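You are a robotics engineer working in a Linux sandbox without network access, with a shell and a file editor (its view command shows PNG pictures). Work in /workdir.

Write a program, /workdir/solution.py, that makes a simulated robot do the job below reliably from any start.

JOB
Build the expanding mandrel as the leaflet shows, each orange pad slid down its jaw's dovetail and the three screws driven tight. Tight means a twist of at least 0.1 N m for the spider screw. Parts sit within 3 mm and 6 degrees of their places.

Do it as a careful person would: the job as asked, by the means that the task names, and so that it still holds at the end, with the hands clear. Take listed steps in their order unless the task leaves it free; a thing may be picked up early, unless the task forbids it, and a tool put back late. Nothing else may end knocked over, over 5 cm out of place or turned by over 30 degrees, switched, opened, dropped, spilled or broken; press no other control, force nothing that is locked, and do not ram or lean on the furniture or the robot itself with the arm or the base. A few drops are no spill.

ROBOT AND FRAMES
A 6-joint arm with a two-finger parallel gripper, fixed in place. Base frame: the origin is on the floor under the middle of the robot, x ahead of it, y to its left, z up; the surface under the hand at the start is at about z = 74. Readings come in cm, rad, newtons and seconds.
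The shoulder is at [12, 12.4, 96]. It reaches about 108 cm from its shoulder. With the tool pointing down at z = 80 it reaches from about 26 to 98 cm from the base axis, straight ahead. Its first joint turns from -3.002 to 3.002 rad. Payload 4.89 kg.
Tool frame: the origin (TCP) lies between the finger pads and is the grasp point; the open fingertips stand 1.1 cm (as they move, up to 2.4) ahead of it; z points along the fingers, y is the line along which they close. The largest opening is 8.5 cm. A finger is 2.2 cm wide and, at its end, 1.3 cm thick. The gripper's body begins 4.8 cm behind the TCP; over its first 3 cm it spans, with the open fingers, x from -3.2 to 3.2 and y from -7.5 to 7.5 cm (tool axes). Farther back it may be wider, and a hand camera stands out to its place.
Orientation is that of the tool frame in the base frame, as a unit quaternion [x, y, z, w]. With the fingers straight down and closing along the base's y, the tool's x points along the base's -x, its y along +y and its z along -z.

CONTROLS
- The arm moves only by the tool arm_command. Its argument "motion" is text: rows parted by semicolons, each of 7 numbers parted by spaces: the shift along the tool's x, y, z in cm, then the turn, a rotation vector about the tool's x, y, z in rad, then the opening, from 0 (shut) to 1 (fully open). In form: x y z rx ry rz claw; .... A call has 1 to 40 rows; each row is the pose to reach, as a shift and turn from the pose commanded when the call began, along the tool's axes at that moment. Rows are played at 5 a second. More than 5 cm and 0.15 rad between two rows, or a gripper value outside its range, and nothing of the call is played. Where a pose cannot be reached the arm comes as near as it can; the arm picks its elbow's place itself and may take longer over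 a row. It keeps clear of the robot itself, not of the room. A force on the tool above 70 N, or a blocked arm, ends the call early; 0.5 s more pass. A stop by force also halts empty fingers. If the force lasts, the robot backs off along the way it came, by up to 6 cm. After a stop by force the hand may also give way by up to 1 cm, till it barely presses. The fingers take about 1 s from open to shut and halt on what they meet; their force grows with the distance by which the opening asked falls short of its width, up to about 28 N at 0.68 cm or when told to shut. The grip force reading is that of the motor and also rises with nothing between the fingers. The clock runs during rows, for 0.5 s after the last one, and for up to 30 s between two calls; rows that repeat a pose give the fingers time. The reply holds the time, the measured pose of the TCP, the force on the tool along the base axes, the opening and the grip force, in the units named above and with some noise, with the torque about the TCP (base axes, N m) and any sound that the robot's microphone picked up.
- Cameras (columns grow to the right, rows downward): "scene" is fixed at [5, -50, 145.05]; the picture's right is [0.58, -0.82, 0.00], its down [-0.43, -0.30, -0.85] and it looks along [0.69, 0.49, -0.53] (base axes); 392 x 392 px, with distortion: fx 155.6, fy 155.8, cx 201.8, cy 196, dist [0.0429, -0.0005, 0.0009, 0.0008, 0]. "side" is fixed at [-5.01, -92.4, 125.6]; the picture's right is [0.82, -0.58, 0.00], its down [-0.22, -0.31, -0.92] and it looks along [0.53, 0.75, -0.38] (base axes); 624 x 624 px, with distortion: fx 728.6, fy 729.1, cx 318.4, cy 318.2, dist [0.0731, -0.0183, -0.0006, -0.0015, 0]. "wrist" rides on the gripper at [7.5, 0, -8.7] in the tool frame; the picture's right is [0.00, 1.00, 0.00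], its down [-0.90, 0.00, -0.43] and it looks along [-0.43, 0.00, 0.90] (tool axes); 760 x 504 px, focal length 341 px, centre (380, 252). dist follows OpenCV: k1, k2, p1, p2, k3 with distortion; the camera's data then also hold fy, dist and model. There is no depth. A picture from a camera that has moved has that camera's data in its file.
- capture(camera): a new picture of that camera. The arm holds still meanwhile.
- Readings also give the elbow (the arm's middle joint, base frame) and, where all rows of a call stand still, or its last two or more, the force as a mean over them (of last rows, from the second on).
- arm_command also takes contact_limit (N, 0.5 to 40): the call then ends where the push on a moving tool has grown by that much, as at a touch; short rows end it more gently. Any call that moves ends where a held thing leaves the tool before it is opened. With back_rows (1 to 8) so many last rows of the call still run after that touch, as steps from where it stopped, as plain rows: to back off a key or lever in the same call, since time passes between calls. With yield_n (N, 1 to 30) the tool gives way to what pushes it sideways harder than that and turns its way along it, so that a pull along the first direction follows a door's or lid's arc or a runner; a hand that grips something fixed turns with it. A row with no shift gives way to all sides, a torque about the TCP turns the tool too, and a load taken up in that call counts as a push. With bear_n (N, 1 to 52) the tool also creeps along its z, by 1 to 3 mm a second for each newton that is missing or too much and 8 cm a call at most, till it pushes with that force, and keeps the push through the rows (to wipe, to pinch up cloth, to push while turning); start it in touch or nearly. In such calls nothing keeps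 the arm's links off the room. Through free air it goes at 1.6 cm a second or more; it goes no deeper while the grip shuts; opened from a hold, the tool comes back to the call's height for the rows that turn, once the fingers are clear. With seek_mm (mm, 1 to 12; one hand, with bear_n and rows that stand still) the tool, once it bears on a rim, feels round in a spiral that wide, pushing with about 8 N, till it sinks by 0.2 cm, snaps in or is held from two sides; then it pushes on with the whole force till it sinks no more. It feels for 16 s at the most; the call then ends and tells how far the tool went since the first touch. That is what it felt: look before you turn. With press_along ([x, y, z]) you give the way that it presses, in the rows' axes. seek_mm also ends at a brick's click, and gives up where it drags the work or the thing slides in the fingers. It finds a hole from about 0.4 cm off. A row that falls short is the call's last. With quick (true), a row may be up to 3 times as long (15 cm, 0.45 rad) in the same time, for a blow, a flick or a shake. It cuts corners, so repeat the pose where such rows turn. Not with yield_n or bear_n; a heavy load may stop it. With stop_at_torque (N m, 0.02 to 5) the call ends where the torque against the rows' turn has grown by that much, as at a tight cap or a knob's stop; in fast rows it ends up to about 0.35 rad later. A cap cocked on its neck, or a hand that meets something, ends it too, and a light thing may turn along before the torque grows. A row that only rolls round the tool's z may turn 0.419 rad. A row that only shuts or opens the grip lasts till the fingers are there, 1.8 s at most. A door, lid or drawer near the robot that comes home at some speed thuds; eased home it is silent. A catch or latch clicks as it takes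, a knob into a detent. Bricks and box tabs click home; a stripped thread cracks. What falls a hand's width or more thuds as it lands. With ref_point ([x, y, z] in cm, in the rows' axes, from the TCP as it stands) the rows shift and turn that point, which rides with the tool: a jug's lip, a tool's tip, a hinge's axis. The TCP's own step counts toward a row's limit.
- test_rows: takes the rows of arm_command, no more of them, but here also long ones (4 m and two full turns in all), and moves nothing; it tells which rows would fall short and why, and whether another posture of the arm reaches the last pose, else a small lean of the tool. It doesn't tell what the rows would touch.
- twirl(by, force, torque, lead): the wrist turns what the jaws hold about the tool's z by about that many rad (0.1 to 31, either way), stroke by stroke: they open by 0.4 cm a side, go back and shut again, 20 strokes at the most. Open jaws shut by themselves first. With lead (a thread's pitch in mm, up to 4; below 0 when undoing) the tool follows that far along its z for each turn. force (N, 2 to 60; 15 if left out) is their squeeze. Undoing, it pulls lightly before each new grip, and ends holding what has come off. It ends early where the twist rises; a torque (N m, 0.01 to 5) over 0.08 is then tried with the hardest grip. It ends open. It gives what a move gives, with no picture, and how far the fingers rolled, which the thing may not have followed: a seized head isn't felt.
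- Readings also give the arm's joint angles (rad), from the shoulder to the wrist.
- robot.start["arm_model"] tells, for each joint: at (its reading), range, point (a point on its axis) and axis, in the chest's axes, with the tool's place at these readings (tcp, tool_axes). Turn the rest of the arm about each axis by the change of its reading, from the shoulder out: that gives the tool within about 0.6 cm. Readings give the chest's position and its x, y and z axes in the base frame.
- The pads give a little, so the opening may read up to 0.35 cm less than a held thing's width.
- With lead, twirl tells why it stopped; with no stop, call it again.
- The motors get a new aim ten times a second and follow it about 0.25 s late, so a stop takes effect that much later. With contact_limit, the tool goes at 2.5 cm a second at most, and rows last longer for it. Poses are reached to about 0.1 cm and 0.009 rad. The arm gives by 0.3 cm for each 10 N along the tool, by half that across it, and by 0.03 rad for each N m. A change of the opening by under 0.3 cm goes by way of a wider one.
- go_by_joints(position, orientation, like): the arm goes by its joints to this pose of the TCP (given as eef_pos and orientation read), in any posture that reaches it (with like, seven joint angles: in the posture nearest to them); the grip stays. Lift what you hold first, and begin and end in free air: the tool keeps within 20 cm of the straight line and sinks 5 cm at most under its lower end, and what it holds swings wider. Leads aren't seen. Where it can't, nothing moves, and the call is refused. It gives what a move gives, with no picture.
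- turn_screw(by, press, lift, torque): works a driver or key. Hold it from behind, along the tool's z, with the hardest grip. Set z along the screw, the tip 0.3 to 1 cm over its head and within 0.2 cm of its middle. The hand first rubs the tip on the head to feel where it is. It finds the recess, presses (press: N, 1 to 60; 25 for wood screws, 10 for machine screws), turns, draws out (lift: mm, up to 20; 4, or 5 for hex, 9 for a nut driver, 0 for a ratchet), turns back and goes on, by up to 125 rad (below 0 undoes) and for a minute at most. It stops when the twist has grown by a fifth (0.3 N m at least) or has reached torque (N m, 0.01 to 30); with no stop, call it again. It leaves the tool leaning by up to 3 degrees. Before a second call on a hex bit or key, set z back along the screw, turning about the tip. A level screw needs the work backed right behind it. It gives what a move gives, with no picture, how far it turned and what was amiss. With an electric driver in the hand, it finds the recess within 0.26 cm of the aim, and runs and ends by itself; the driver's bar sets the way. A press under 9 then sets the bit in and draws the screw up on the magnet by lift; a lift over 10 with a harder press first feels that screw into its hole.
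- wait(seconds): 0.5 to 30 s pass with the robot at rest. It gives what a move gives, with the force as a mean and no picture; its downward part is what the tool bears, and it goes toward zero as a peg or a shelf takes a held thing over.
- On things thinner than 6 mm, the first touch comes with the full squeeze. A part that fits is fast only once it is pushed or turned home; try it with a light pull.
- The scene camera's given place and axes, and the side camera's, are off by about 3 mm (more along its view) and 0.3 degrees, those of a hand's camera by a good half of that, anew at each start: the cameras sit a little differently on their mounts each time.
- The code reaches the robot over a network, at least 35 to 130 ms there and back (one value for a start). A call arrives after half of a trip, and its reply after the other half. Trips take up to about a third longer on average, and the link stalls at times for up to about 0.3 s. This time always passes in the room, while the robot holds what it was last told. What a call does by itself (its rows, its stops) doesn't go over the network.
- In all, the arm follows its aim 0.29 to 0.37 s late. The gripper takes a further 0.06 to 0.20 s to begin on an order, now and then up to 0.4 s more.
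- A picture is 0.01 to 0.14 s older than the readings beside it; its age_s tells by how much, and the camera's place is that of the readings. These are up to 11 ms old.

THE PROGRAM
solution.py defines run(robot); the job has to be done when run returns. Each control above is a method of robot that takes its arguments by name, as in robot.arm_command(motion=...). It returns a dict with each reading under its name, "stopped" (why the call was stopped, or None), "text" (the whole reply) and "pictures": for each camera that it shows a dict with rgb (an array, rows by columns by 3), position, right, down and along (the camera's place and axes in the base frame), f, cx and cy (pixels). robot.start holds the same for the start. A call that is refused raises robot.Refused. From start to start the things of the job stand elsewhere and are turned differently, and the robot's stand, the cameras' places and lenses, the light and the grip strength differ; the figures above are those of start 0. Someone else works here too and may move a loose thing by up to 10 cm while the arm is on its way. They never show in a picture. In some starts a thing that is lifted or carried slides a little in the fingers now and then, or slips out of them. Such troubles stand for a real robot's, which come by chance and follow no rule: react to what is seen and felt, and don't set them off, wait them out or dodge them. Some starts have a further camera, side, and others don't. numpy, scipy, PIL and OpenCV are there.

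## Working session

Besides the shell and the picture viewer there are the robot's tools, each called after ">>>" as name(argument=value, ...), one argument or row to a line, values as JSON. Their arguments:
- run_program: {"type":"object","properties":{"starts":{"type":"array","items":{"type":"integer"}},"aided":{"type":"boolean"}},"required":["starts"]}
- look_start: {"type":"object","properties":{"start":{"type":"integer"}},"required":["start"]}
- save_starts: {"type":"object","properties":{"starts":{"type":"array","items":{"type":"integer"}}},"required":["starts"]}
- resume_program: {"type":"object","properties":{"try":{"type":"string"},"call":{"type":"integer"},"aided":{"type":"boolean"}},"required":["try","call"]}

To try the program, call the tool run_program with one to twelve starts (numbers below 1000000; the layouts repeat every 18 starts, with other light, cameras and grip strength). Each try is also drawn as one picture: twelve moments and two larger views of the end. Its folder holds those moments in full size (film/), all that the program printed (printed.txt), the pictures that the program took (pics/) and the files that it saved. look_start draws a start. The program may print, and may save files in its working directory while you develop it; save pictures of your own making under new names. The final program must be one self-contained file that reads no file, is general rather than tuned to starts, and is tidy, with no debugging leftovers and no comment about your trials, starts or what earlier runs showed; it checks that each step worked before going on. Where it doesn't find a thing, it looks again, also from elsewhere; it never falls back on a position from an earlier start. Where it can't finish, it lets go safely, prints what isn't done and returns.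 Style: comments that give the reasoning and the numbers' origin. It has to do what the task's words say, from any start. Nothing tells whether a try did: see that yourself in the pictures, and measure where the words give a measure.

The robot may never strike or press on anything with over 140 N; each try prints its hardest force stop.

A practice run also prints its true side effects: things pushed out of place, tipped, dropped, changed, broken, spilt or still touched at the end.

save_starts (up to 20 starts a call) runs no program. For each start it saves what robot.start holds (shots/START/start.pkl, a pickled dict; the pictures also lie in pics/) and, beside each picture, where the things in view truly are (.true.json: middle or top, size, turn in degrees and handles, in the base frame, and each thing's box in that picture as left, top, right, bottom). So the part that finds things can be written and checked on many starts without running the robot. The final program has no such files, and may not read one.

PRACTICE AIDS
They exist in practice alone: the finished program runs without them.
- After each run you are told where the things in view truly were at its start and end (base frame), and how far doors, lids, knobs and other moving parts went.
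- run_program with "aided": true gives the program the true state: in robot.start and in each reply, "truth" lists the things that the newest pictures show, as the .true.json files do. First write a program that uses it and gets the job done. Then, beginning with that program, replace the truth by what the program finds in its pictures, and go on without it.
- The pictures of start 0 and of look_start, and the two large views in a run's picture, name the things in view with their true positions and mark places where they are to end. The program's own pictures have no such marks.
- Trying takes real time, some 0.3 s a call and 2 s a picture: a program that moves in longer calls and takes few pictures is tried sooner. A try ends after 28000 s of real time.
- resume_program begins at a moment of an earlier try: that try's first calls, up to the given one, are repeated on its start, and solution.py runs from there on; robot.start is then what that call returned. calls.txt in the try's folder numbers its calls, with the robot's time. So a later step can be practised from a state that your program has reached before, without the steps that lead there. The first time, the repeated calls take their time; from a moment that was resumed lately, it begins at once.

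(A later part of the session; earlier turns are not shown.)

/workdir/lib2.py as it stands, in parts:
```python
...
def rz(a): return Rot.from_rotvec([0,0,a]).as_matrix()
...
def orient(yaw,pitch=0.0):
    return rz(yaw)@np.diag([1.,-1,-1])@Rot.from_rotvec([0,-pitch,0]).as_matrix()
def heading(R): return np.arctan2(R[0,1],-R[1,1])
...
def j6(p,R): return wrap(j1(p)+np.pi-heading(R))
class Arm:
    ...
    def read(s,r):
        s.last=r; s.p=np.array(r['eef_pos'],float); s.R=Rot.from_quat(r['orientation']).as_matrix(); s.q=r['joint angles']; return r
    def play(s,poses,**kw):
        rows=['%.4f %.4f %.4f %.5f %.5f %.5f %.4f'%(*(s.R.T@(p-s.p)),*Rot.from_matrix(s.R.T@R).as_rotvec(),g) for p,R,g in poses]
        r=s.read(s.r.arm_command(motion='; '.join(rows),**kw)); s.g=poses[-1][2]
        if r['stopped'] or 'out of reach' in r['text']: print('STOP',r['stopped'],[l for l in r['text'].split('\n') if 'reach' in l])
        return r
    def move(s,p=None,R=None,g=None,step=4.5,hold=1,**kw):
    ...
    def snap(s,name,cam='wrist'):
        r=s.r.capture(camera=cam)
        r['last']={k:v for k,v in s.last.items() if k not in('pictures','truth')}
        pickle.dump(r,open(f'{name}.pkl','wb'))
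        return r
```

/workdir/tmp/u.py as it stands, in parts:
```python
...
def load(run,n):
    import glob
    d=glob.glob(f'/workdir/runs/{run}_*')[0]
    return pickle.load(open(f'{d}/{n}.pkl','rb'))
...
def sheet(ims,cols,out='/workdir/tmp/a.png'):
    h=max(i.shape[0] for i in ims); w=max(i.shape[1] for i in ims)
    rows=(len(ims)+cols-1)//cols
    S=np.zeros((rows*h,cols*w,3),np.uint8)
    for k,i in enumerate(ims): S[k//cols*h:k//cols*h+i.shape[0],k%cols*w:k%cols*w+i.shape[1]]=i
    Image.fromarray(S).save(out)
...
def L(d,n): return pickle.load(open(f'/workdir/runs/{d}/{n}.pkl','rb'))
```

>>> run_program(
  starts=[0],
  aided=true,
)

```text
start 0: the program ran to its end; ended at 487 s after 303 calls; force stops 5, the hardest at 93 N; side effects: mandrel pad0 is still touched; picture: runs/006_start0/film.png
truly, at the start (base frame, cm): mandrel jaw middle [62.1, -6.8, 76.1], turned 103.0 degrees; orange rubber pad middle [40.0, 8.4, 75.7], turned 31.0 degrees; mandrel jaw middle [40.7, -27.0, 76.1], turned 172.0 degrees; orange rubber pad middle [55.1, -2.5, 75.7], turned 75.0 degrees; mandrel jaw middle [50.9, -51.8, 76.1], turned -58.0 degrees; orange rubber pad middle [39.7, 26.3, 75.7], turned 118.0 degrees; mandrel jaw middle [38.5, -6.4, 76.1], turned 158.0 degrees; orange rubber pad middle [50.5, 3.5, 75.7], turned -75.0 degrees; mandrel jaw middle [58.8, -41.4, 76.1], turned 122.0 degrees; orange rubber pad middle [46.7, 9.6, 75.7], turned -1.0 degrees; mandrel jaw middle [48.9, -42.9, 76.1], turned 83.0 degrees; orange rubber pad middle [56.7, 10.4, 75.7], turned -132.0 degrees; green return spring middle [46.7, -1.3, 74.9], turned 112.0 degrees; white spreader cone middle [68.8, 1.8, 76.0], turned 140.0 degrees; blue retaining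 spider middle [53.9, 24.3, 74.9], turned 46.0 degrees; spider screw middle [41.1, 1.1, 74.9], turned -79.0 degrees
truly, at the end (base frame, cm): mandrel jaw middle [48.9, -9.0, 78.7], turned 90.0 degrees; orange rubber pad middle [10.8, 2.7, 10.4], turned 161.0 degrees; mandrel jaw middle [54.4, -12.2, 78.7], turned 30.0 degrees; orange rubber pad middle [54.4, -2.6, 75.0], turned 26.0 degrees; mandrel jaw middle [43.0, -18.8, 79.1], turned -149.0 degrees; orange rubber pad middle [56.5, -20.0, 79.0], turned -30.0 degrees; mandrel jaw middle [43.4, -12.2, 78.7], turned 149.0 degrees; orange rubber pad middle [44.5, 0.7, 75.0], turned 79.0 degrees; mandrel jaw middle [58.8, -41.4, 76.1], turned 122.0 degrees; orange rubber pad middle [41.0, -20.0, 79.8], turned -149.0 degrees; mandrel jaw middle [40.1, -45.5, 76.1], turned 81.0 degrees; orange rubber pad middle [48.7, -24.6, 79.0], turned -90.0 degrees; green return spring middle [48.8, -15.3, 77.5], turned 138.0 degrees; white spreader cone middle [68.8, 1.8, 76.0], turned 140.0 degrees; blue retaining spider middle [53.9, 24.3, 74.9], turned 46.0 degrees; spider screw middle [41.1, 1.1, 74.9], turned -79.0 degrees
0.7, 0.1, -1.3] gap 4.19 gf 27.2 t 391.4 stopped in row 7: the force on the tool changed by as much as was asked; the commanded pose now lies on the row's line, as far along as the tool got
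open [ 41.   -19.93  83.23] F [-0.5, -0.7, -0.5] gap 5.07 gf 0.0 t 393.2 None
down [56.69 10.42 77.61] F [0.2, 0.3, 0.1] gap 5.44 gf 0.1 t 415.5 None
shut [56.69 10.42 77.61] F [0.0, -0.7, -0.9] gap 4.21 gf 27.6 t 417.5 None
up [56.67 10.53 96.1 ] F [0.2, 0.4, 0.2] gap 4.21 gf 27.2 t 419.4 None
STOP stopped in row 12: the force on the tool changed by as much as was asked; the commanded pose now lies on the row's line, as far along as the tool got []
pad down [ 48.73 -24.54  80.92] F [0.5, -0.8, 0.4] gap 4.21 gf 27.2 t 432.3 stopped in row 12: the force on the tool changed by as much as was asked; the commanded pose now lies on the row's line, as far along as the tool got
open [ 48.73 -24.54  80.92] F [-0.1, 0.1, -0.6] gap 5.05 gf 0.0 t 434.1 None
down [39.72 26.33 77.51] F [-0.5, 0.7, -0.7] gap 5.43 gf 0.1 t 457.1 None
shut [39.72 26.33 77.52] F [0.2, 0.0, 0.5] gap 4.19 gf 27.8 t 458.9 None
up [39.59 26.27 96.15] F [0.0, -0.4, -0.6] gap 4.19 gf 27.7 t 460.8 None
STOP stopped in row 12: the force on the tool changed by as much as was asked; the commanded pose now lies on the row's line, as far along as the tool got []
pad down [ 56.58 -19.98  81.2 ] F [-0.2, -0.1, 0.7] gap 4.19 gf 27.4 t 475.7 stopped in row 12: the force on the tool changed by as much as was asked; the commanded pose now lies on the row's line, as far along as the tool got
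open [ 56.58 -19.98  81.2 ] F [-0.8, 0.0, -0.4] gap 5.04 gf 0.1 t 477.3 None
mandrel jaw [48.9, -9.0, 78.7] 6.45 89.0 90.0 0
orange rubber pad [10.8, 2.7, 10.4] 42.1 154.5 163.0 90
mandrel jaw [54.4, -12.2, 78.7] 6.48 30.1 30.0 0
orange rubber pad [54.4, -2.6, 75.0] 14.02 66.4 26.0 90
mandrel jaw [43.0, -18.8, 79.1] 6.69 -150.0 -149.0 9
orange rubber pad [56.5, -20.0, 79.0] 8.95 -30.5 -30.0 0
mandrel jaw [43.4, -12.2, 78.7] 6.29 148.9 149.0 0
orange rubber pad [44.5, 0.7, 75.0] 16.71 104.9 79.0 90
mandrel jaw [58.8, -41.4, 76.1] 27.81 -68.9 122.0 0
orange rubber pad [41.0, -20.0, 79.8] 9.02 -149.7 -149.0 9
mandrel jaw [40.1, -45.5, 76.1] 31.28 -106.1 81.0 0
orange rubber pad [48.7, -24.6, 79.0] 9.15 -90.6 -90.0 0
green return spring [48.8, -15.3, 77.5] 0.15 86.2 138.0 0
white spreader cone [68.8, 1.8, 76.0] 26.42 40.8 140.0 0
blue retaining spider [53.9, 24.3, 74.9] 40.08 82.7 46.0 0
spider screw [41.1, 1.1, 74.9] 18.25 114.9 -79.0 0
```

```bash
cd /workdir && sed 's/stopped in row \([0-9]*\): the force on the tool changed by as much as was asked; the commanded pose now lies on the row.s line, as far along as the tool got/TOUCH\1/' runs/006_start0/printed.txt | grep -v "^STOP TOUCH" | cut -c1-200
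```

```text
down [46.73 -1.29 77.08] F [0.4, 0.5, 0.0] gap 3.66 gf 0.0 t 19.4 None
shut [46.73 -1.35 77.18] F [-0.7, -1.5, 2.9] gap 2.33 gf 27.6 t 21.1 None
up [46.69 -1.35 95.88] F [0.7, -0.4, 0.0] gap 2.33 gf 27.9 t 23.1 None
spring down [ 48.76 -15.43  84.15] F [1.4, -0.3, -1.2] gap 2.33 gf 27.8 t 29.2 TOUCH2
open [ 48.67 -15.48  84.15] F [-0.2, -0.3, 0.0] gap 3.21 gf 0.1 t 30.7 None
down [ 40.68 -27.01  78.55] F [0.0, 0.6, -0.1] gap 3.6 gf 0.2 t 43.9 None
shut [ 40.68 -27.01  78.56] F [-0.2, -0.5, -0.5] gap 2.41 gf 27.5 t 45.7 None
up [ 40.64 -27.1   95.94] F [-0.1, 0.2, -1.5] gap 2.41 gf 27.8 t 47.4 None
jaw down [ 54.46 -12.04  81.67] F [0.0, 0.2, 0.3] gap 2.41 gf 27.7 t 60.9 TOUCH5
open [ 54.54 -12.15  81.65] F [4.7, -1.4, -2.0] gap 2.89 gf 0.0 t 62.4 None
down [62.12 -6.85 78.57] F [-0.5, -0.7, -0.1] gap 3.66 gf 0.0 t 83.3 None
shut [62.12 -6.85 78.57] F [0.8, 0.1, 0.3] gap 2.39 gf 27.8 t 85.0 None
up [61.97 -6.85 95.98] F [-0.3, 0.1, -0.8] gap 2.39 gf 27.5 t 86.8 None
jaw down [48.89 -8.93 81.7 ] F [0.2, 0.6, -1.1] gap 2.39 gf 27.8 t 97.2 TOUCH5
open [48.8  -8.82 81.69] F [-1.6, 2.3, 0.9] gap 2.89 gf 0.1 t 98.8 None
down [38.58 -6.46 78.6 ] F [-0.2, -0.5, -1.2] gap 3.63 gf 0.1 t 115.4 None
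shut [38.59 -6.46 78.61] F [1.1, -0.4, 0.0] gap 2.38 gf 27.8 t 117.3 None
up [38.38 -6.32 96.06] F [0.4, -0.3, -1.6] gap 2.38 gf 28.0 t 119.1 None
jaw down [ 43.19 -12.21  81.83] F [1.2, -0.9, 0.5] gap 2.38 gf 28.0 t 125.0 TOUCH4
open [ 43.16 -12.06  81.81] F [2.9, 1.6, -0.7] gap 2.86 gf 0.0 t 126.8 None
down [ 50.89 -51.76  78.52] F [0.0, -0.2, 0.3] gap 3.62 gf 0.0 t 143.4 None
shut [ 50.91 -51.78  78.54] F [0.0, -0.4, 0.0] gap 2.39 gf 28.2 t 145.2 None
up [ 50.98 -51.77  95.94] F [0.6, 0.0, -0.5] gap 2.39 gf 27.8 t 146.9 None
jaw down [ 43.08 -18.72  81.78] F [0.5, 0.0, 0.3] gap 2.39 gf 28.1 t 158.9 TOUCH5
open [ 43.08 -18.73  81.78] F [0.4, -0.1, -0.1] gap 2.91 gf 0.1 t 160.7 None
down [ 48.96 -42.9   78.6 ] F [0.2, -0.2, -0.2] gap 3.63 gf 0.0 t 181.3 None
shut [ 48.96 -42.9   78.6 ] F [0.0, -0.6, -0.7] gap 0.01 gf 20.6 t 183.3 None
up [ 48.87 -43.01  96.04] F [-0.8, 0.1, -0.1] gap 0.01 gf 20.3 t 185.0 None
jaw down [ 48.79 -22.    82.25] F [-0.7, -0.1, -0.2] gap 0.01 gf 20.6 t 197.3 TOUCH3
open [ 48.84 -22.08  82.25] F [0.9, -0.1, -0.7] gap 2.88 gf 0.1 t 199.3 None
STOP stopped in row 1: the force on the tool passed its limit at 77 N (the readings are from after the stop); the commanded pose is now the measured one []
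STOP stopped in row 3: the force on the tool passed its limit at 89 N (the readings are from after the stop); the commanded pose is now the measured one []
STOP stopped in row 4: the force on the tool passed its limit at 81 N (the readings are from after the stop); the commanded pose is now the measured one []
STOP stopped in row 3: the force on the tool passed its limit at 88 N (the readings are from after the stop); the commanded pose is now the measured one []
STOP stopped in row 3: the force on the tool passed its limit at 93 N (the readings are from after the stop); the commanded pose is now the measured one []
down [ 59.94 -41.62  83.07] F [-3.1, 1.4, 9.9] gap 3.6 gf 0.4 t 219.8 stopped in row 3: the force on the tool passed its limit at 93 N (the readings are from after the stop); the commanded pose is now
shut [ 60.12 -41.62  83.36] F [0.2, 3.9, 14.2] gap 0.01 gf 22.7 t 222.0 None
up [ 58.84 -41.38  95.4 ] F [0.2, 0.3, -0.3] gap 0.01 gf 22.9 t 223.5 None
jaw down [ 54.39 -18.66  82.27] F [-0.2, -0.2, 1.3] gap 0.01 gf 22.7 t 236.8 TOUCH3
open [ 54.48 -18.52  82.25] F [2.7, 3.0, 0.2] gap 2.85 gf 0.0 t 238.7 None
down [55.08 -2.47 77.59] F [0.2, 0.6, 0.0] gap 5.4 gf 0.1 t 256.6 None
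shut [55.09 -2.5  77.59] F [0.0, 0.0, 0.1] gap 4.22 gf 27.1 t 258.3 None
up [55.06 -2.53 96.02] F [0.7, 0.7, -0.1] gap 4.22 gf 27.5 t 260.3 None
pad down [ 56.58 -11.04  84.39] F [0.3, 1.0, 1.2] gap 4.22 gf 26.9 t 271.0 TOUCH4
open [ 56.53 -10.96  84.4 ] F [0.4, 0.0, -0.4] gap 5.04 gf 0.0 t 272.8 None
down [50.45  3.42 77.62] F [-1.0, 0.1, -0.2] gap 5.44 gf 0.0 t 293.6 None
shut [50.46  3.43 77.63] F [-0.2, -0.5, 0.1] gap 4.2 gf 27.6 t 295.4 None
up [50.55  3.61 96.02] F [-0.4, -0.1, -0.2] gap 4.2 gf 26.9 t 297.4 None
pad down [48.81 -6.47 84.58] F [-0.4, 0.1, 0.2] gap 4.2 gf 27.4 t 311.0 TOUCH3
open [48.81 -6.47 84.58] F [-0.3, -0.3, -0.1] gap 5.04 gf 0.1 t 312.5 None
down [39.98  8.42 77.57] F [-0.1, -0.6, 0.2] gap 5.45 gf 0.0 t 326.2 None
shut [39.98  8.41 77.59] F [1.2, -0.2, -0.4] gap 4.21 gf 27.6 t 328.1 None
up [40.1   8.32 96.03] F [-0.4, 0.3, -0.3] gap 4.21 gf 27.6 t 330.1 None
pad down [ 40.93 -10.96  84.29] F [0.0, -0.5, 0.5] gap 4.21 gf 27.2 t 346.7 TOUCH4
open [ 40.94 -10.96  84.29] F [-0.8, -0.6, 0.0] gap 5.03 gf 0.0 t 348.5 None
down [46.73  9.65 77.62] F [0.4, -0.1, -0.5] gap 5.43 gf 0.1 t 373.7 None
shut [46.73  9.66 77.64] F [0.2, -0.4, -0.7] gap 4.19 gf 27.3 t 375.7 None
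up [46.58  9.48 95.97] F [0.8, -0.4, 0.0] gap 4.19 gf 27.2 t 377.6 None
pad down [ 41.03 -19.96  83.14] F [0.7, 0.1, -1.3] gap 4.19 gf 27.2 t 391.4 TOUCH7
open [ 41.   -19.93  83.23] F [-0.5, -0.7, -0.5] gap 5.07 gf 0.0 t 393.2 None
down [56.69 10.42 77.61] F [0.2, 0.3, 0.1] gap 5.44 gf 0.1 t 415.5 None
shut [56.69 10.42 77.61] F [0.0, -0.7, -0.9] gap 4.21 gf 27.6 t 417.5 None
up [56.67 10.53 96.1 ] F [0.2, 0.4, 0.2] gap 4.21 gf 27.2 t 419.4 None
pad down [ 48.73 -24.54  80.92] F [0.5, -0.8, 0.4] gap 4.21 gf 27.2 t 432.3 TOUCH12
open [ 48.73 -24.54  80.92] F [-0.1, 0.1, -0.6] gap 5.05 gf 0.0 t 434.1 None
down [39.72 26.33 77.51] F [-0.5, 0.7, -0.7] gap 5.43 gf 0.1 t 457.1 None
shut [39.72 26.33 77.52] F [0.2, 0.0, 0.5] gap 4.19 gf 27.8 t 458.9 None
up [39.59 26.27 96.15] F [0.0, -0.4, -0.6] gap 4.19 gf 27.7 t 460.8 None
pad down [ 56.58 -19.98  81.2 ] F [-0.2, -0.1, 0.7] gap 4.19 gf 27.4 t 475.7 TOUCH12
open [ 56.58 -19.98  81.2 ] F [-0.8, 0.0, -0.4] gap 5.04 gf 0.1 t 477.3 None
mandrel jaw [48.9, -9.0, 78.7] 6.45 89.0 90.0 0
orange rubber pad [10.8, 2.7, 10.4] 42.1 154.5 163.0 90
mandrel jaw [54.4, -12.2, 78.7] 6.48 30.1 30.0 0
orange rubber pad [54.4, -2.6, 75.0] 14.02 66.4 26.0 90
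mandrel jaw [43.0, -18.8, 79.1] 6.69 -150.0 -149.0 9
orange rubber pad [56.5, -20.0, 79.0] 8.95 -30.5 -30.0 0
mandrel jaw [43.4, -12.2, 78.7] 6.29 148.9 149.0 0
orange rubber pad [44.5, 0.7, 75.0] 16.71 104.9 79.0 90
mandrel jaw [58.8, -41.4, 76.1] 27.81 -68.9 122.0 0
orange rubber pad [41.0, -20.0, 79.8] 9.02 -149.7 -149.0 9
mandrel jaw [40.1, -45.5, 76.1] 31.28 -106.1 81.0 0
orange rubber pad [48.7, -24.6, 79.0] 9.15 -90.6 -90.0 0
green return spring [48.8, -15.3, 77.5] 0.15 86.2 138.0 0
white spreader cone [68.8, 1.8, 76.0] 26.42 40.8 140.0 0
blue retaining spider [53.9, 24.3, 74.9] 40.08 82.7 46.0 0
spider screw [41.1, 1.1, 74.9] 18.25 114.9 -79.0 0
```

View /workdir/runs/006_start0/film.png

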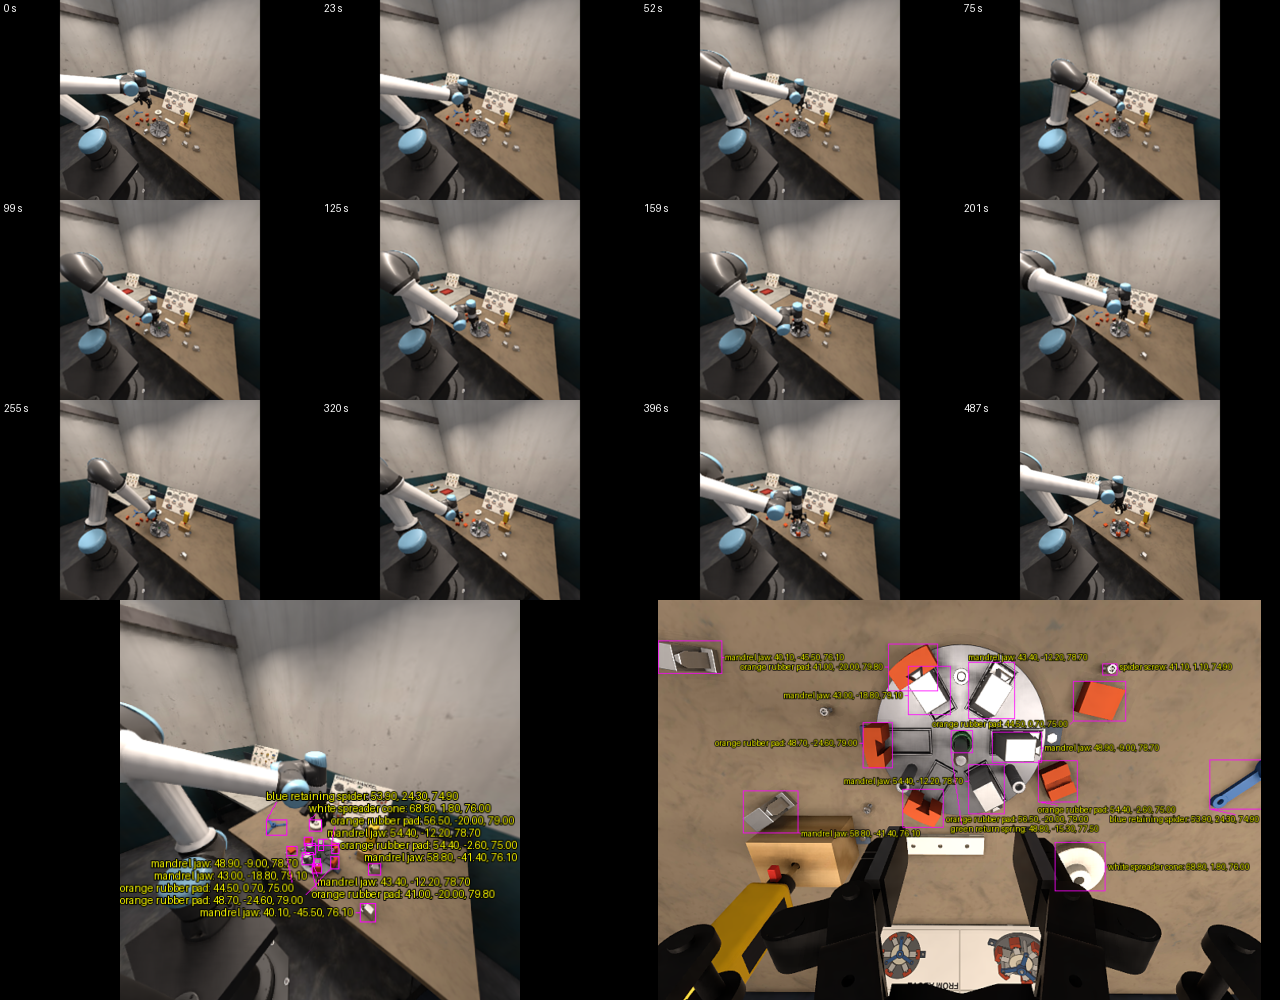

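```bash
cd /workdir && cat > body.py <<'EOF'
def raw(a,rows,**kw):
    return a.read(a.r.arm_command(motion='; '.join(' '.join('%.4f'%v for v in r) for r in rows),**kw))
def run(robot):
    a=Arm(robot); np.set_printoptions(suppress=True,precision=3,linewidth=200)
    a.move([*a.p[:2],104]); c=np.array([44,-34.]); R=orient(np.pi)
    a.move([*c,104],R); a.move([*c,92],R,0.3)
    print('open loop, relative rows; error of measured vs commanded')
    p0=a.p.copy(); z=0
    for dz in [1,1,1,.3,.3,.3,.1,.1,.1,0,0,-.1,-.1,-.3,-.3,-1,-3,3,0]:
        raw(a,[[0,0,dz,0,0,0,.3]]); z+=dz
        print(dz,a.p-p0+[0,0,z],Rot.from_matrix(a.R@R.T).as_rotvec(),a.last['contact_force'])
    p0=a.p.copy(); z=0
    for dx in [.05]*6+[-.05]*8:
        raw(a,[[dx,0,0,0,0,0,.3]]); z+=dx
        print('x',round(z,2),a.p-p0)
    for lim in (1.5,2,3,4):
        for st in (.1,.35,1.5):
            n=0
            for k in range(3):
                a.move([*c,90],R); r=a.move([*c,87],R,step=st,contact_limit=lim) if st>.2 else a.move([*c,88.2],R,step=st,contact_limit=lim); n+=bool(r['stopped'])
            print('limit',lim,'step',st,'false',n)
    for g in (0,1.1,2.4,3.4,4.2,6,8.5):
        a.move([*c,78],R,g/8.5); a.move(hold=3)
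        r=a.move([*c,74.5],R,step=.2,contact_limit=5); print('gap',g,r['finger_gap'],a.p,r['contact_force'])
        z=a.p[2]
        for k in range(3):
            r=raw(a,[[0,0,.12,0,0,0,g/8.5]]*3); print('   ',a.p[2],r['contact_force'],r.get('mean force'))
    print(r['text']); print([k for k in r]); a.move([*c,90])
EOF
sed -i "s/print('STOP',r\['stopped'\],/print('STOP',str(r['stopped'])[:45],/" lib2.py; cat lib2.py body.py > solution.py
```

```text
(no output)
```

>>> run_program(
  starts=[0],
  aided=true,
)

```text
start 0: the program ran to its end; ended at 262 s after 151 calls; force stops 0; side effects: none; picture: runs/007_start0/film.png
truly, at the start (base frame, cm): mandrel jaw middle [62.1, -6.8, 76.1], turned 103.0 degrees; orange rubber pad middle [40.0, 8.4, 75.7], turned 31.0 degrees; mandrel jaw middle [40.7, -27.0, 76.1], turned 172.0 degrees; orange rubber pad middle [55.1, -2.5, 75.7], turned 75.0 degrees; mandrel jaw middle [50.9, -51.8, 76.1], turned -58.0 degrees; orange rubber pad middle [39.7, 26.3, 75.7], turned 118.0 degrees; mandrel jaw middle [38.5, -6.4, 76.1], turned 158.0 degrees; orange rubber pad middle [50.5, 3.5, 75.7], turned -75.0 degrees; mandrel jaw middle [58.8, -41.4, 76.1], turned 122.0 degrees; orange rubber pad middle [46.7, 9.6, 75.7], turned -1.0 degrees; mandrel jaw middle [48.9, -42.9, 76.1], turned 83.0 degrees; orange rubber pad middle [56.7, 10.4, 75.7], turned -132.0 degrees; green return spring middle [46.7, -1.3, 74.9], turned 112.0 degrees; white spreader cone middle [68.8, 1.8, 76.0], turned 140.0 degrees; blue retaining spider middle [53.9, 24.3, 74.9], turned 46.0 degrees; spider screw middle [41.1, 1.1, 74.9], turned -79.0 degrees
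truly, at the end (base frame, cm): mandrel jaw middle [62.1, -6.8, 76.1], turned 103.0 degrees; orange rubber pad middle [40.0, 8.4, 75.7], turned 31.0 degrees; mandrel jaw middle [40.6, -27.0, 76.1], turned 172.0 degrees; orange rubber pad middle [55.1, -2.5, 75.7], turned 75.0 degrees; mandrel jaw middle [50.9, -51.8, 76.1], turned -58.0 degrees; orange rubber pad middle [39.7, 26.3, 75.7], turned 118.0 degrees; mandrel jaw middle [38.5, -6.4, 76.1], turned 158.0 degrees; orange rubber pad middle [50.5, 3.5, 75.7], turned -75.0 degrees; mandrel jaw middle [58.8, -41.4, 76.1], turned 122.0 degrees; orange rubber pad middle [46.7, 9.6, 75.7], turned -1.0 degrees; mandrel jaw middle [48.9, -42.9, 76.1], turned 83.0 degrees; orange rubber pad middle [56.7, 10.4, 75.7], turned -132.0 degrees; green return spring middle [46.7, -1.3, 74.9], turned 112.0 degrees; white spreader cone middle [68.8, 1.8, 76.0], turned 140.0 degrees; blue retaining spider middle [53.9, 24.3, 74.9], turned 46.0 degrees; spider screw middle [41.1, 1.1, 74.9], turned -79.0 degrees
0
limit 4 step 0.35 false 0
limit 4 step 1.5 false 0
STOP stopped in row 11: the force on the tool chan []
gap 0 0.0 [ 44.05 -34.01  76.38] [0.3, 0.5, 0.6]
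    76.38 [0.6, 0.7, 3.8] [-0.66, 0.44, 2.23]
    76.38 [-0.6, 1.3, 5.7] [-0.62, 0.85, 5.51]
    76.37 [-0.9, 2.6, 10.3] [-0.98, 2.08, 10.41]
STOP stopped in row 9: the force on the tool chang []
gap 1.1 1.05 [ 44.04 -34.02  76.43] [0.7, -0.4, 0.4]
    76.43 [1.6, 1.0, 2.0] [1.24, 0.97, 2.84]
    76.42 [-0.2, 1.0, 5.3] [-0.69, 1.03, 5.36]
    76.42 [-0.8, 1.5, 11.6] [-1.07, 2.01, 10.53]
STOP stopped in row 9: the force on the tool chang []
gap 2.4 2.4 [ 43.99 -33.98  76.4 ] [-0.1, 0.8, -0.3]
    76.4 [-0.4, 0.7, 2.5] [-0.06, 0.08, 2.62]
    76.4 [-0.7, 1.0, 6.0] [-0.87, 0.52, 5.65]
    76.4 [-1.3, 1.0, 10.2] [-1.49, 1.8, 10.04]
STOP stopped in row 9: the force on the tool chang []
gap 3.4 3.4 [ 43.99 -34.03  76.31] [0.6, 0.2, 0.6]
    76.31 [-1.0, -0.8, 3.2] [-1.52, -0.9, 2.82]
    76.31 [0.1, -0.9, 6.9] [0.44, -1.04, 7.14]
    76.31 [0.0, -0.7, 10.0] [-0.01, -0.28, 9.68]
STOP stopped in row 10: the force on the tool chan []
gap 4.2 4.19 [ 43.98 -33.99  76.22] [0.1, 0.0, 0.8]
    76.21 [-0.2, 1.1, 2.8] [-0.27, 0.04, 2.66]
    76.21 [-1.0, 0.8, 4.9] [-0.48, 0.56, 5.5]
    76.21 [-0.7, 0.3, 7.6] [-0.73, 1.17, 8.02]
STOP stopped in row 11: the force on the tool chan []
gap 6 6.01 [ 43.96 -34.01  75.87] [0.4, -0.5, 0.4]
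    75.87 [-0.9, 0.2, 2.6] [0.28, 0.21, 2.68]
    75.86 [-0.6, 0.6, 6.1] [-0.6, 0.33, 5.25]
    75.85 [-1.0, 2.0, 7.9] [-1.18, 0.91, 7.82]
STOP stopped in row 17: the force on the tool chan []
gap 8.5 8.53 [ 43.99 -34.03  75.1 ] [0.3, 1.4, 1.1]
    75.09 [-0.2, 0.0, 1.8] [-0.07, 0.8, 2.3]
    75.07 [-0.6, 1.9, 5.3] [-0.68, 0.55, 5.11]
    75.07 [-1.1, 1.8, 7.6] [-1.02, 1.3, 8.34]
t: 259.8
eef_pos: [43.99, -34.04, 75.07]
orientation: [0.0, 1.0, 0.0, 0.001]
contact_force: [-1.1, 1.8, 7.6]
mean force: [-1.02, 1.3, 8.34]
ft_torque: [-0.07, -0.01, -0.01]
finger_gap: 8.56
gripper_force: 1.5
joint angles: [-0.997, 0.492, 0.0, 2.138, 2.63, 1.569, -0.997]
elbow: [17.32, -16.56, 133.64]
joints allow a turn about the tool's z of: [4.014, -1.92]
chest position: [-0.02, 0.01, 96.01]
chest axes: [[1.0, 0.0, 0.0001], [0.0, 1.0, -0.0001], [-0.0001, 0.0001, 1.0]]
['stopped', 'text', 't', 'eef_pos', 'orientation', 'contact_force', 'mean force', 'ft_torque', 'finger_gap', 'gripper_force', 'joint angles', 'elbow', "joints allow a turn about the tool's z of", 'chest position', 'chest axes', 'truth', 'pictures']
```

```bash
cd /workdir && head -c 4500 runs/007_start0/printed.txt
```

```text
open loop, relative rows; error of measured vs commanded
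1 [-0.01  0.   -0.07] [0. 0. 0.] [-0.5, -0.3, -0.6]
1 [ 0.   0.  -0.1] [0.    0.    0.002] [-0.4, 0.4, -0.6]
1 [ 0.01 -0.03 -0.1 ] [0.    0.    0.002] [0.6, -0.3, 0.3]
0.3 [-0.1  -0.07 -0.11] [0. 0. 0.] [0.0, -0.5, -0.2]
0.3 [-0.04 -0.11 -0.09] [0. 0. 0.] [-0.1, 0.5, 0.3]
0.3 [-0.05 -0.1  -0.07] [0. 0. 0.] [-0.4, -0.4, 0.7]
0.1 [-0.04 -0.13 -0.07] [0. 0. 0.] [-0.3, -0.4, 0.6]
0.1 [-0.05 -0.11 -0.06] [0. 0. 0.] [-0.3, 0.0, -0.3]
0.1 [-0.04 -0.11 -0.07] [0. 0. 0.] [0.2, 0.6, 0.2]
0 [-0.04 -0.11 -0.06] [0. 0. 0.] [0.2, -0.3, -1.1]
0 [-0.04 -0.11 -0.06] [0. 0. 0.] [0.2, -0.6, 0.4]
-0.1 [-0.07 -0.11 -0.08] [0. 0. 0.] [-0.1, 0.5, -1.0]
-0.1 [-0.04 -0.09 -0.07] [0. 0. 0.] [0.6, -0.2, 0.0]
-0.3 [-0.05 -0.11 -0.06] [0. 0. 0.] [0.9, 0.1, 0.2]
-0.3 [-0.04 -0.1  -0.07] [0. 0. 0.] [-0.4, -0.1, -0.1]
-1 [-0.04 -0.1  -0.05] [0. 0. 0.] [-0.4, -0.4, 0.4]
-3 [-0.04 -0.09 -0.05] [0. 0. 0.] [-0.4, 0.1, -0.1]
3 [-0.04 -0.11 -0.07] [ 0.002 -0.     0.002] [-0.1, -0.4, -0.5]
0 [-0.04 -0.1  -0.07] [0. 0. 0.] [0.5, -1.5, 1.2]
x 0.05 [0. 0. 0.]
x 0.1 [-0.15  0.02  0.03]
x 0.15 [-0.15  0.02  0.03]
x 0.2 [-0.15  0.02  0.03]
x 0.25 [-0.21 -0.03  0.02]
x 0.3 [-0.29  0.05 -0.01]
x 0.25 [-0.29  0.05 -0.01]
x 0.2 [-0.22 -0.01  0.01]
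x 0.15 [-0.13  0.04  0.  ]
x 0.1 [-0.13  0.04  0.  ]
x 0.05 [-0.01  0.    0.03]
x 0.0 [-0.01  0.    0.04]
x -0.05 [ 0.11 -0.01 -0.01]
x -0.1 [ 0.09 -0.01  0.  ]
limit 1.5 step 0.1 false 0
limit 1.5 step 0.35 false 0
limit 1.5 step 1.5 false 0
limit 2 step 0.1 false 0
limit 2 step 0.35 false 0
limit 2 step 1.5 false 0
limit 3 step 0.1 false 0
limit 3 step 0.35 false 0
limit 3 step 1.5 false 0
limit 4 step 0.1 false 0
limit 4 step 0.35 false 0
limit 4 step 1.5 false 0
STOP stopped in row 11: the force on the tool chan []
gap 0 0.0 [ 44.05 -34.01  76.38] [0.3, 0.5, 0.6]
    76.38 [0.6, 0.7, 3.8] [-0.66, 0.44, 2.23]
    76.38 [-0.6, 1.3, 5.7] [-0.62, 0.85, 5.51]
    76.37 [-0.9, 2.6, 10.3] [-0.98, 2.08, 10.41]
STOP stopped in row 9: the force on the tool chang []
gap 1.1 1.05 [ 44.04 -34.02  76.43] [0.7, -0.4, 0.4]
    76.43 [1.6, 1.0, 2.0] [1.24, 0.97, 2.84]
    76.42 [-0.2, 1.0, 5.3] [-0.69, 1.03, 5.36]
    76.42 [-0.8, 1.5, 11.6] [-1.07, 2.01, 10.53]
STOP stopped in row 9: the force on the tool chang []
gap 2.4 2.4 [ 43.99 -33.98  76.4 ] [-0.1, 0.8, -0.3]
    76.4 [-0.4, 0.7, 2.5] [-0.06, 0.08, 2.62]
    76.4 [-0.7, 1.0, 6.0] [-0.87, 0.52, 5.65]
    76.4 [-1.3, 1.0, 10.2] [-1.49, 1.8, 10.04]
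STOP stopped in row 9: the force on the tool chang []
gap 3.4 3.4 [ 43.99 -34.03  76.31] [0.6, 0.2, 0.6]
    76.31 [-1.0, -0.8, 3.2] [-1.52, -0.9, 2.82]
    76.31 [0.1, -0.9, 6.9] [0.44, -1.04, 7.14]
    76.31 [0.0, -0.7, 10.0] [-0.01, -0.28, 9.68]
STOP stopped in row 10: the force on the tool chan []
gap 4.2 4.19 [ 43.98 -33.99  76.22] [0.1, 0.0, 0.8]
    76.21 [-0.2, 1.1, 2.8] [-0.27, 0.04, 2.66]
    76.21 [-1.0, 0.8, 4.9] [-0.48, 0.56, 5.5]
    76.21 [-0.7, 0.3, 7.6] [-0.73, 1.17, 8.02]
STOP stopped in row 11: the force on the tool chan []
gap 6 6.01 [ 43.96 -34.01  75.87] [0.4, -0.5, 0.4]
    75.87 [-0.9, 0.2, 2.6] [0.28, 0.21, 2.68]
    75.86 [-0.6, 0.6, 6.1] [-0.6, 0.33, 5.25]
    75.85 [-1.0, 2.0, 7.9] [-1.18, 0.91, 7.82]
STOP stopped in row 17: the force on the tool chan []
gap 8.5 8.53 [ 43.99 -34.03  75.1 ] [0.3, 1.4, 1.1]
    75.09 [-0.2, 0.0, 1.8] [-0.07, 0.8, 2.3]
    75.07 [-0.6, 1.9, 5.3] [-0.68, 0.55, 5.11]
    75.07 [-1.1, 1.8, 7.6] [-1.02, 1.3, 8.34]
t: 259.8
eef_pos: [43.99, -34.04, 75.07]
orientation: [0.0, 1.0, 0.0, 0.001]
contact_force: [-1.1, 1.8, 7.6]
mean force: [-1.02, 1.3, 8.34]
ft_torque: [-0.07, -0.01, -0.01]
finger_gap: 8.56
gripper_force: 1.5
joint angles: [-0.997, 0.492, 0.0, 2.138, 2.63, 1.569, -0.997]
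elbow: [17.32, -16.56, 133.64]
joints allow a turn about the tool's z of: [4.014, -1.92]
chest position: [-0.02, 0.01, 96.01]
chest axes: [[1.0, 0.0, 0.0001], [0.0, 1.0, -0.0001], [-0.0001, 0.0001, 1.0]]
['stopped', 'text', 't', 'eef_pos', 'orientation', 'contact_force', 'mean force', 'ft_torque', 'finger_gap', 'gripper_force', 'joint angles', 'elbow', "joints allow a turn about the tool's z of", 'chest position', 'chest axes', 'truth', 'pictures']
```

```bash
cd /workdir && cat > body.py <<'EOF'
def run(robot):
    a=Arm(robot); np.set_printoptions(suppress=True,precision=3,linewidth=200)
    s=robot.start['pictures']['side']; c=np.array(s['position']); Rr=np.column_stack([s['along'],s['right'],s['down']]); u,_,vt=np.linalg.svd(Rr); Rr=u@vt
    p=c+50*Rr[:,0]+9*Rr[:,2]
    a.move([*a.p[:2],108]); a.move([40,-40,108],orient(heading(Rr)))
    a.move(p,Rr)
    for g in (0,1.1,2.4,4.2,8.5):
        a.move(g=g/8.5,hold=4); a.snap(f'g{g}','side'); a.snap(f'w{g}')
    a.move(p,Rr@rz(np.pi/2),2.4/8.5); a.snap('x','side')
    a.move(p+6*Rr[:,2],Rr@rz(np.pi/2)); a.snap('x2','side')
EOF
cat lib2.py body.py > solution.py
```

```text
(no output)
```

>>> run_program(
  starts=[0],
  aided=true,
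)

```text
start 0: the program ran to its end; ended at 26 s after 22 calls; force stops 0; side effects: none; picture: runs/008_start0/film.png
truly, at the start (base frame, cm): mandrel jaw middle [62.1, -6.8, 76.1], turned 103.0 degrees; orange rubber pad middle [40.0, 8.4, 75.7], turned 31.0 degrees; mandrel jaw middle [40.7, -27.0, 76.1], turned 172.0 degrees; orange rubber pad middle [55.1, -2.5, 75.7], turned 75.0 degrees; mandrel jaw middle [50.9, -51.8, 76.1], turned -58.0 degrees; orange rubber pad middle [39.7, 26.3, 75.7], turned 118.0 degrees; mandrel jaw middle [38.5, -6.4, 76.1], turned 158.0 degrees; orange rubber pad middle [50.5, 3.5, 75.7], turned -75.0 degrees; mandrel jaw middle [58.8, -41.4, 76.1], turned 122.0 degrees; orange rubber pad middle [46.7, 9.6, 75.7], turned -1.0 degrees; mandrel jaw middle [48.9, -42.9, 76.1], turned 83.0 degrees; orange rubber pad middle [56.7, 10.4, 75.7], turned -132.0 degrees; green return spring middle [46.7, -1.3, 74.9], turned 112.0 degrees; white spreader cone middle [68.8, 1.8, 76.0], turned 140.0 degrees; blue retaining spider middle [53.9, 24.3, 74.9], turned 46.0 degrees; spider screw middle [41.1, 1.1, 74.9], turned -79.0 degrees
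truly, at the end (base frame, cm): mandrel jaw middle [62.1, -6.8, 76.1], turned 103.0 degrees; orange rubber pad middle [40.0, 8.4, 75.7], turned 31.0 degrees; orange rubber pad middle [55.1, -2.5, 75.7], turned 75.0 degrees; mandrel jaw middle [50.9, -51.8, 76.1], turned -58.0 degrees; orange rubber pad middle [39.7, 26.3, 75.7], turned 118.0 degrees; mandrel jaw middle [38.5, -6.4, 76.1], turned 158.0 degrees; orange rubber pad middle [50.5, 3.5, 75.7], turned -75.0 degrees; mandrel jaw middle [58.8, -41.4, 76.1], turned 122.0 degrees; orange rubber pad middle [46.7, 9.6, 75.7], turned -1.0 degrees; mandrel jaw middle [48.9, -42.9, 76.1], turned 83.0 degrees; orange rubber pad middle [56.7, 10.4, 75.7], turned -132.0 degrees; green return spring middle [46.7, -1.3, 74.9], turned 112.0 degrees; white spreader cone middle [68.8, 1.8, 76.0], turned 140.0 degrees; blue retaining spider middle [53.9, 24.3, 74.9], turned 46.0 degrees; spider screw middle [41.1, 1.1, 74.9], turned -79.0 degrees; spider screw middle [58.7, -28.2, 74.9], turned 167.0 degrees
```

```bash
cd /workdir/tmp && cat > m7.py <<'EOF'
from u import *
from scipy.spatial.transform import Rotation as Rot
def view(n,ax,y0,y1,z0,z1,s):
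    r=load('008',n); p=r['pictures']['side']; L=r['last']; R=Rot.from_quat(L['orientation']).as_matrix()
    ys=np.arange(y0,y1,1/s)+.5/s; zs=np.arange(z0,z1,1/s)+.5/s
    X=np.array(L['eef_pos'])+ys[None,:,None]*R[:,ax]+zs[:,None,None]*R[:,2]
    d=X-p['position']; x=(d@p['right'])/(d@p['along']); y=(d@p['down'])/(d@p['along']); r2=x*x+y*y; k=1+p['dist'][0]*r2+p['dist'][1]*r2*r2
    im=cv2.remap(p['rgb'],(p['cx']+p['f']*x*k-.5).astype('f4'),(p['cy']+p['f']*y*k-.5).astype('f4'),cv2.INTER_CUBIC)
    im=(255*(im/255.)**.5).astype('u1')
    for v in range(int(y0),int(y1)): im[::(3 if v%5 else 1),int((v-y0)*s)]=(0,255,0) if v else (255,0,0)
    for v in range(int(z0),int(z1)): im[int((v-z0)*s),::(3 if v%5 else 1)]=(0,255,0) if v else (255,0,0)
    return im
sheet([view(f'g{g}',1,-8,8,-15,4,28) for g in (0,2.4,4.2,8.5)]+[view('x',0,-5,13,-15,4,28),view('x2',0,-10,16,-32,4,15)],3)
EOF
python m7.py
```

```text
(no output)
```

View /workdir/tmp/a.png

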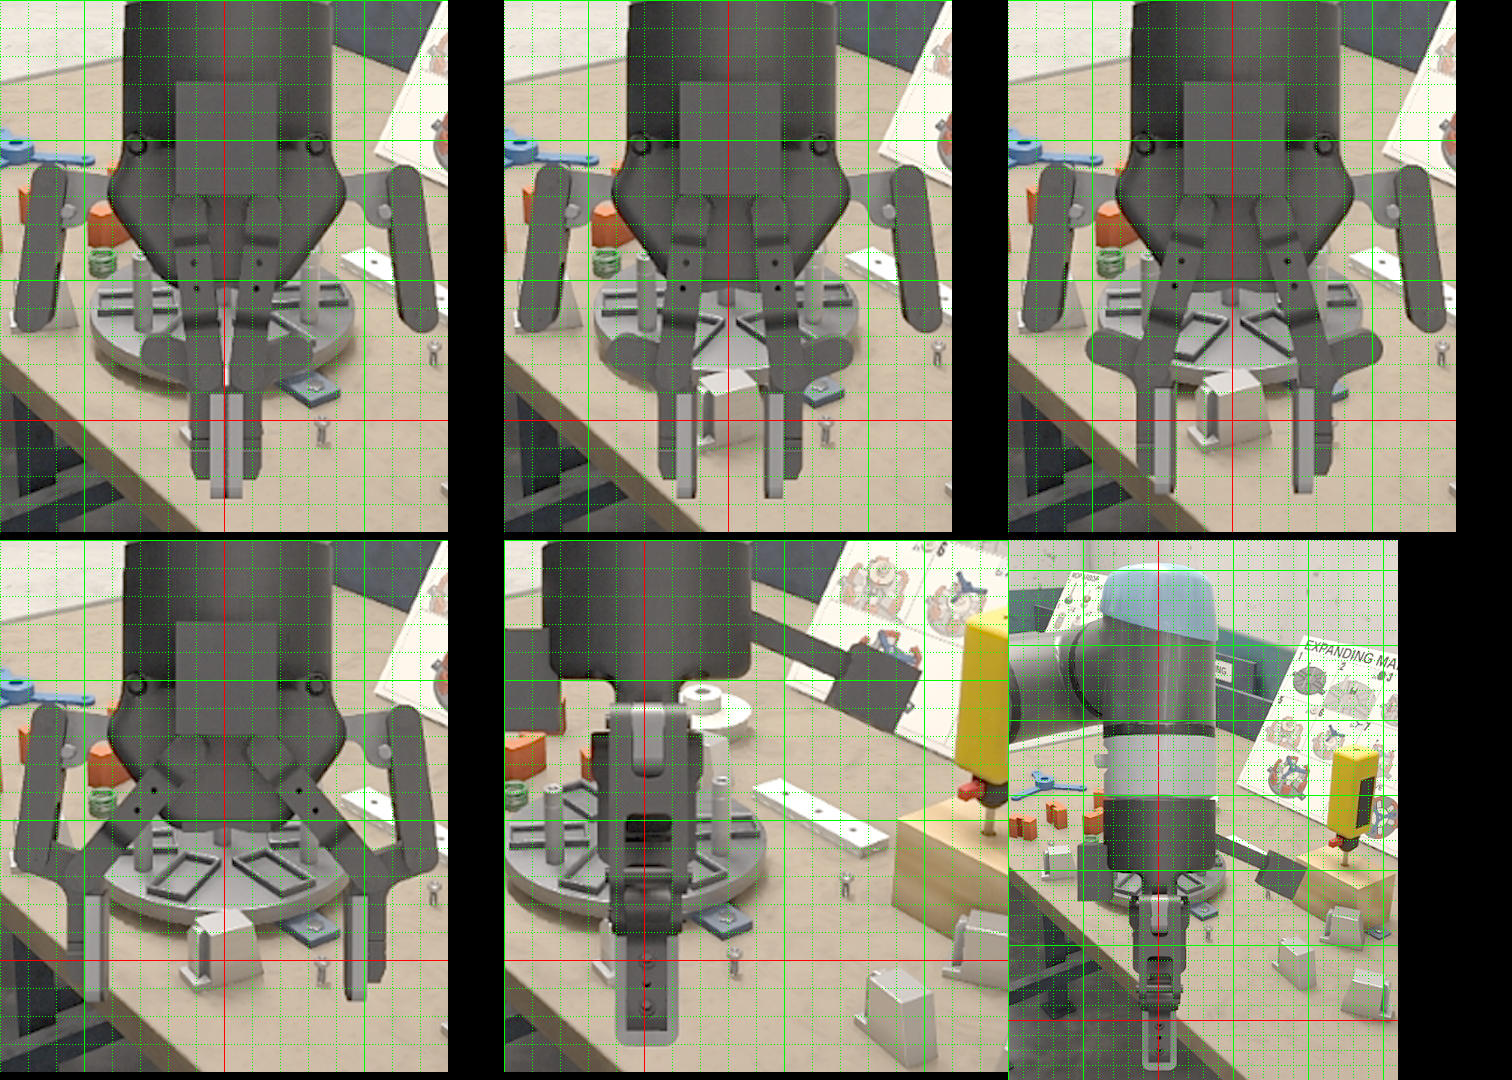

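```bash
cd /workdir
cat > xlib.py <<'EOF'
def tipd(g): return float(np.interp(g,[0,1.1,2.4,3.4,4.2,6,7.3,8.5],[2.38,2.43,2.40,2.31,2.22,1.87,1.53,1.10]))
def raw(a,rows,**kw):
    return a.read(a.r.arm_command(motion='; '.join(' '.join('%.4f'%v for v in r) for r in rows),**kw))
def show(a,tag):
    r=a.last; print(tag,np.round(a.p,2),'F',r.get('mean force',r['contact_force']),'T',r['ft_torque'],'gap',r['finger_gap'],str(r['stopped'])[:20] if r['stopped'] else '')
def settle(a,p,R):
    for _ in range(4):
        if np.linalg.norm(a.p-p)<0.05: break
        a.move(p,R,hold=2)
def grip(a,g):
    raw(a,[[0,0,0,0,0,0,g/8.5]]*3); a.g=g/8.5
def best_yaw(a,p,yaw,n=2):
    c=[yaw+2*np.pi*k/n for k in range(n)]
    return min(c,key=lambda y:abs(j6(p,orient(y))))
def pick(a,xy,yaw,tipz,w,extra=1.2):
    R=orient(yaw); z=tipz+tipd(w)
    a.move([*a.p[:2],max(a.p[2],96)]); a.move([*xy,96],R,(w+extra)/8.5); a.move([*xy,z+2.5],R); settle(a,np.array([*xy,z+2.5]),R)
    a.move([*xy,z],R,contact_limit=8); settle(a,np.array([*xy,z]),R)
    grip(a,0); show(a,'shut'); z=a.p[2]; a.move([*xy,96],R); return z
np.set_printoptions(suppress=True,precision=3,linewidth=200)
B=np.array([48.79,-15.451])
def pol(r,h): return B+r*np.array([np.cos(h),np.sin(h)])
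def report(r,names):
    for t in r.get('truth',[]):
        d=np.array(t['centre'][:2])-B
        if np.hypot(*d)<11 and any(n in t['name'] for n in names): print('  T',t['name'].split()[-1],t['centre'],round(np.hypot(*d),2),round(np.degrees(np.arctan2(d[1],d[0])),1),t['yaw'],t['tilt'])
EOF
sed -i "s/if r\['stopped'\] or 'out of reach' in r\['text'\]: print/if 'passed its' in str(r['stopped']) or 'out of reach' in r['text']: print/" lib2.py
cat > body.py <<'EOF'
def run(robot):
    a=Arm(robot); T=robot.start['truth']
    get=lambda n:[t for t in T if n in t['name']]
    a.move([*a.p[:2],104])
    J=sorted(get('jaw'),key=lambda t:t['centre'][1]); j=J[3]
    c=np.array(j['centre'][:2]); y=np.radians(j['yaw']); gy=best_yaw(a,c,y)
    z=pick(a,c,gy,76.2,2.4); R=a.R.copy()
    for lim in (2,4,6,9):
        for st in (.1,.35,1.5):
            n=0
            for k in range(4):
                a.move([*c,90],R); r=a.move([*c,88.2 if st<.2 else 87],R,step=st,contact_limit=lim); n+=bool(r['stopped'])
            print('limit',lim,'step',st,'false',n)
    h=np.radians(270); p=pol(6.55,h); R=orient(h+gy-y)
    a.move([*p,96],R); a.move([*p,z+4.2],R); settle(a,np.array([*p,z+4.2]),R)
    for k in range(14):
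        raw(a,[[0,0,.15,0,0,0,0]]*3); show(a,'%.2f'%(a.p[2]-z+74))
    a.snap('in')
    grip(a,2.9); show(a,'open'); a.move([*p,96]); report(a.snap('out'),['jaw'])
EOF
cat lib2.py xlib.py body.py > solution.py
```

```text
(no output)
```

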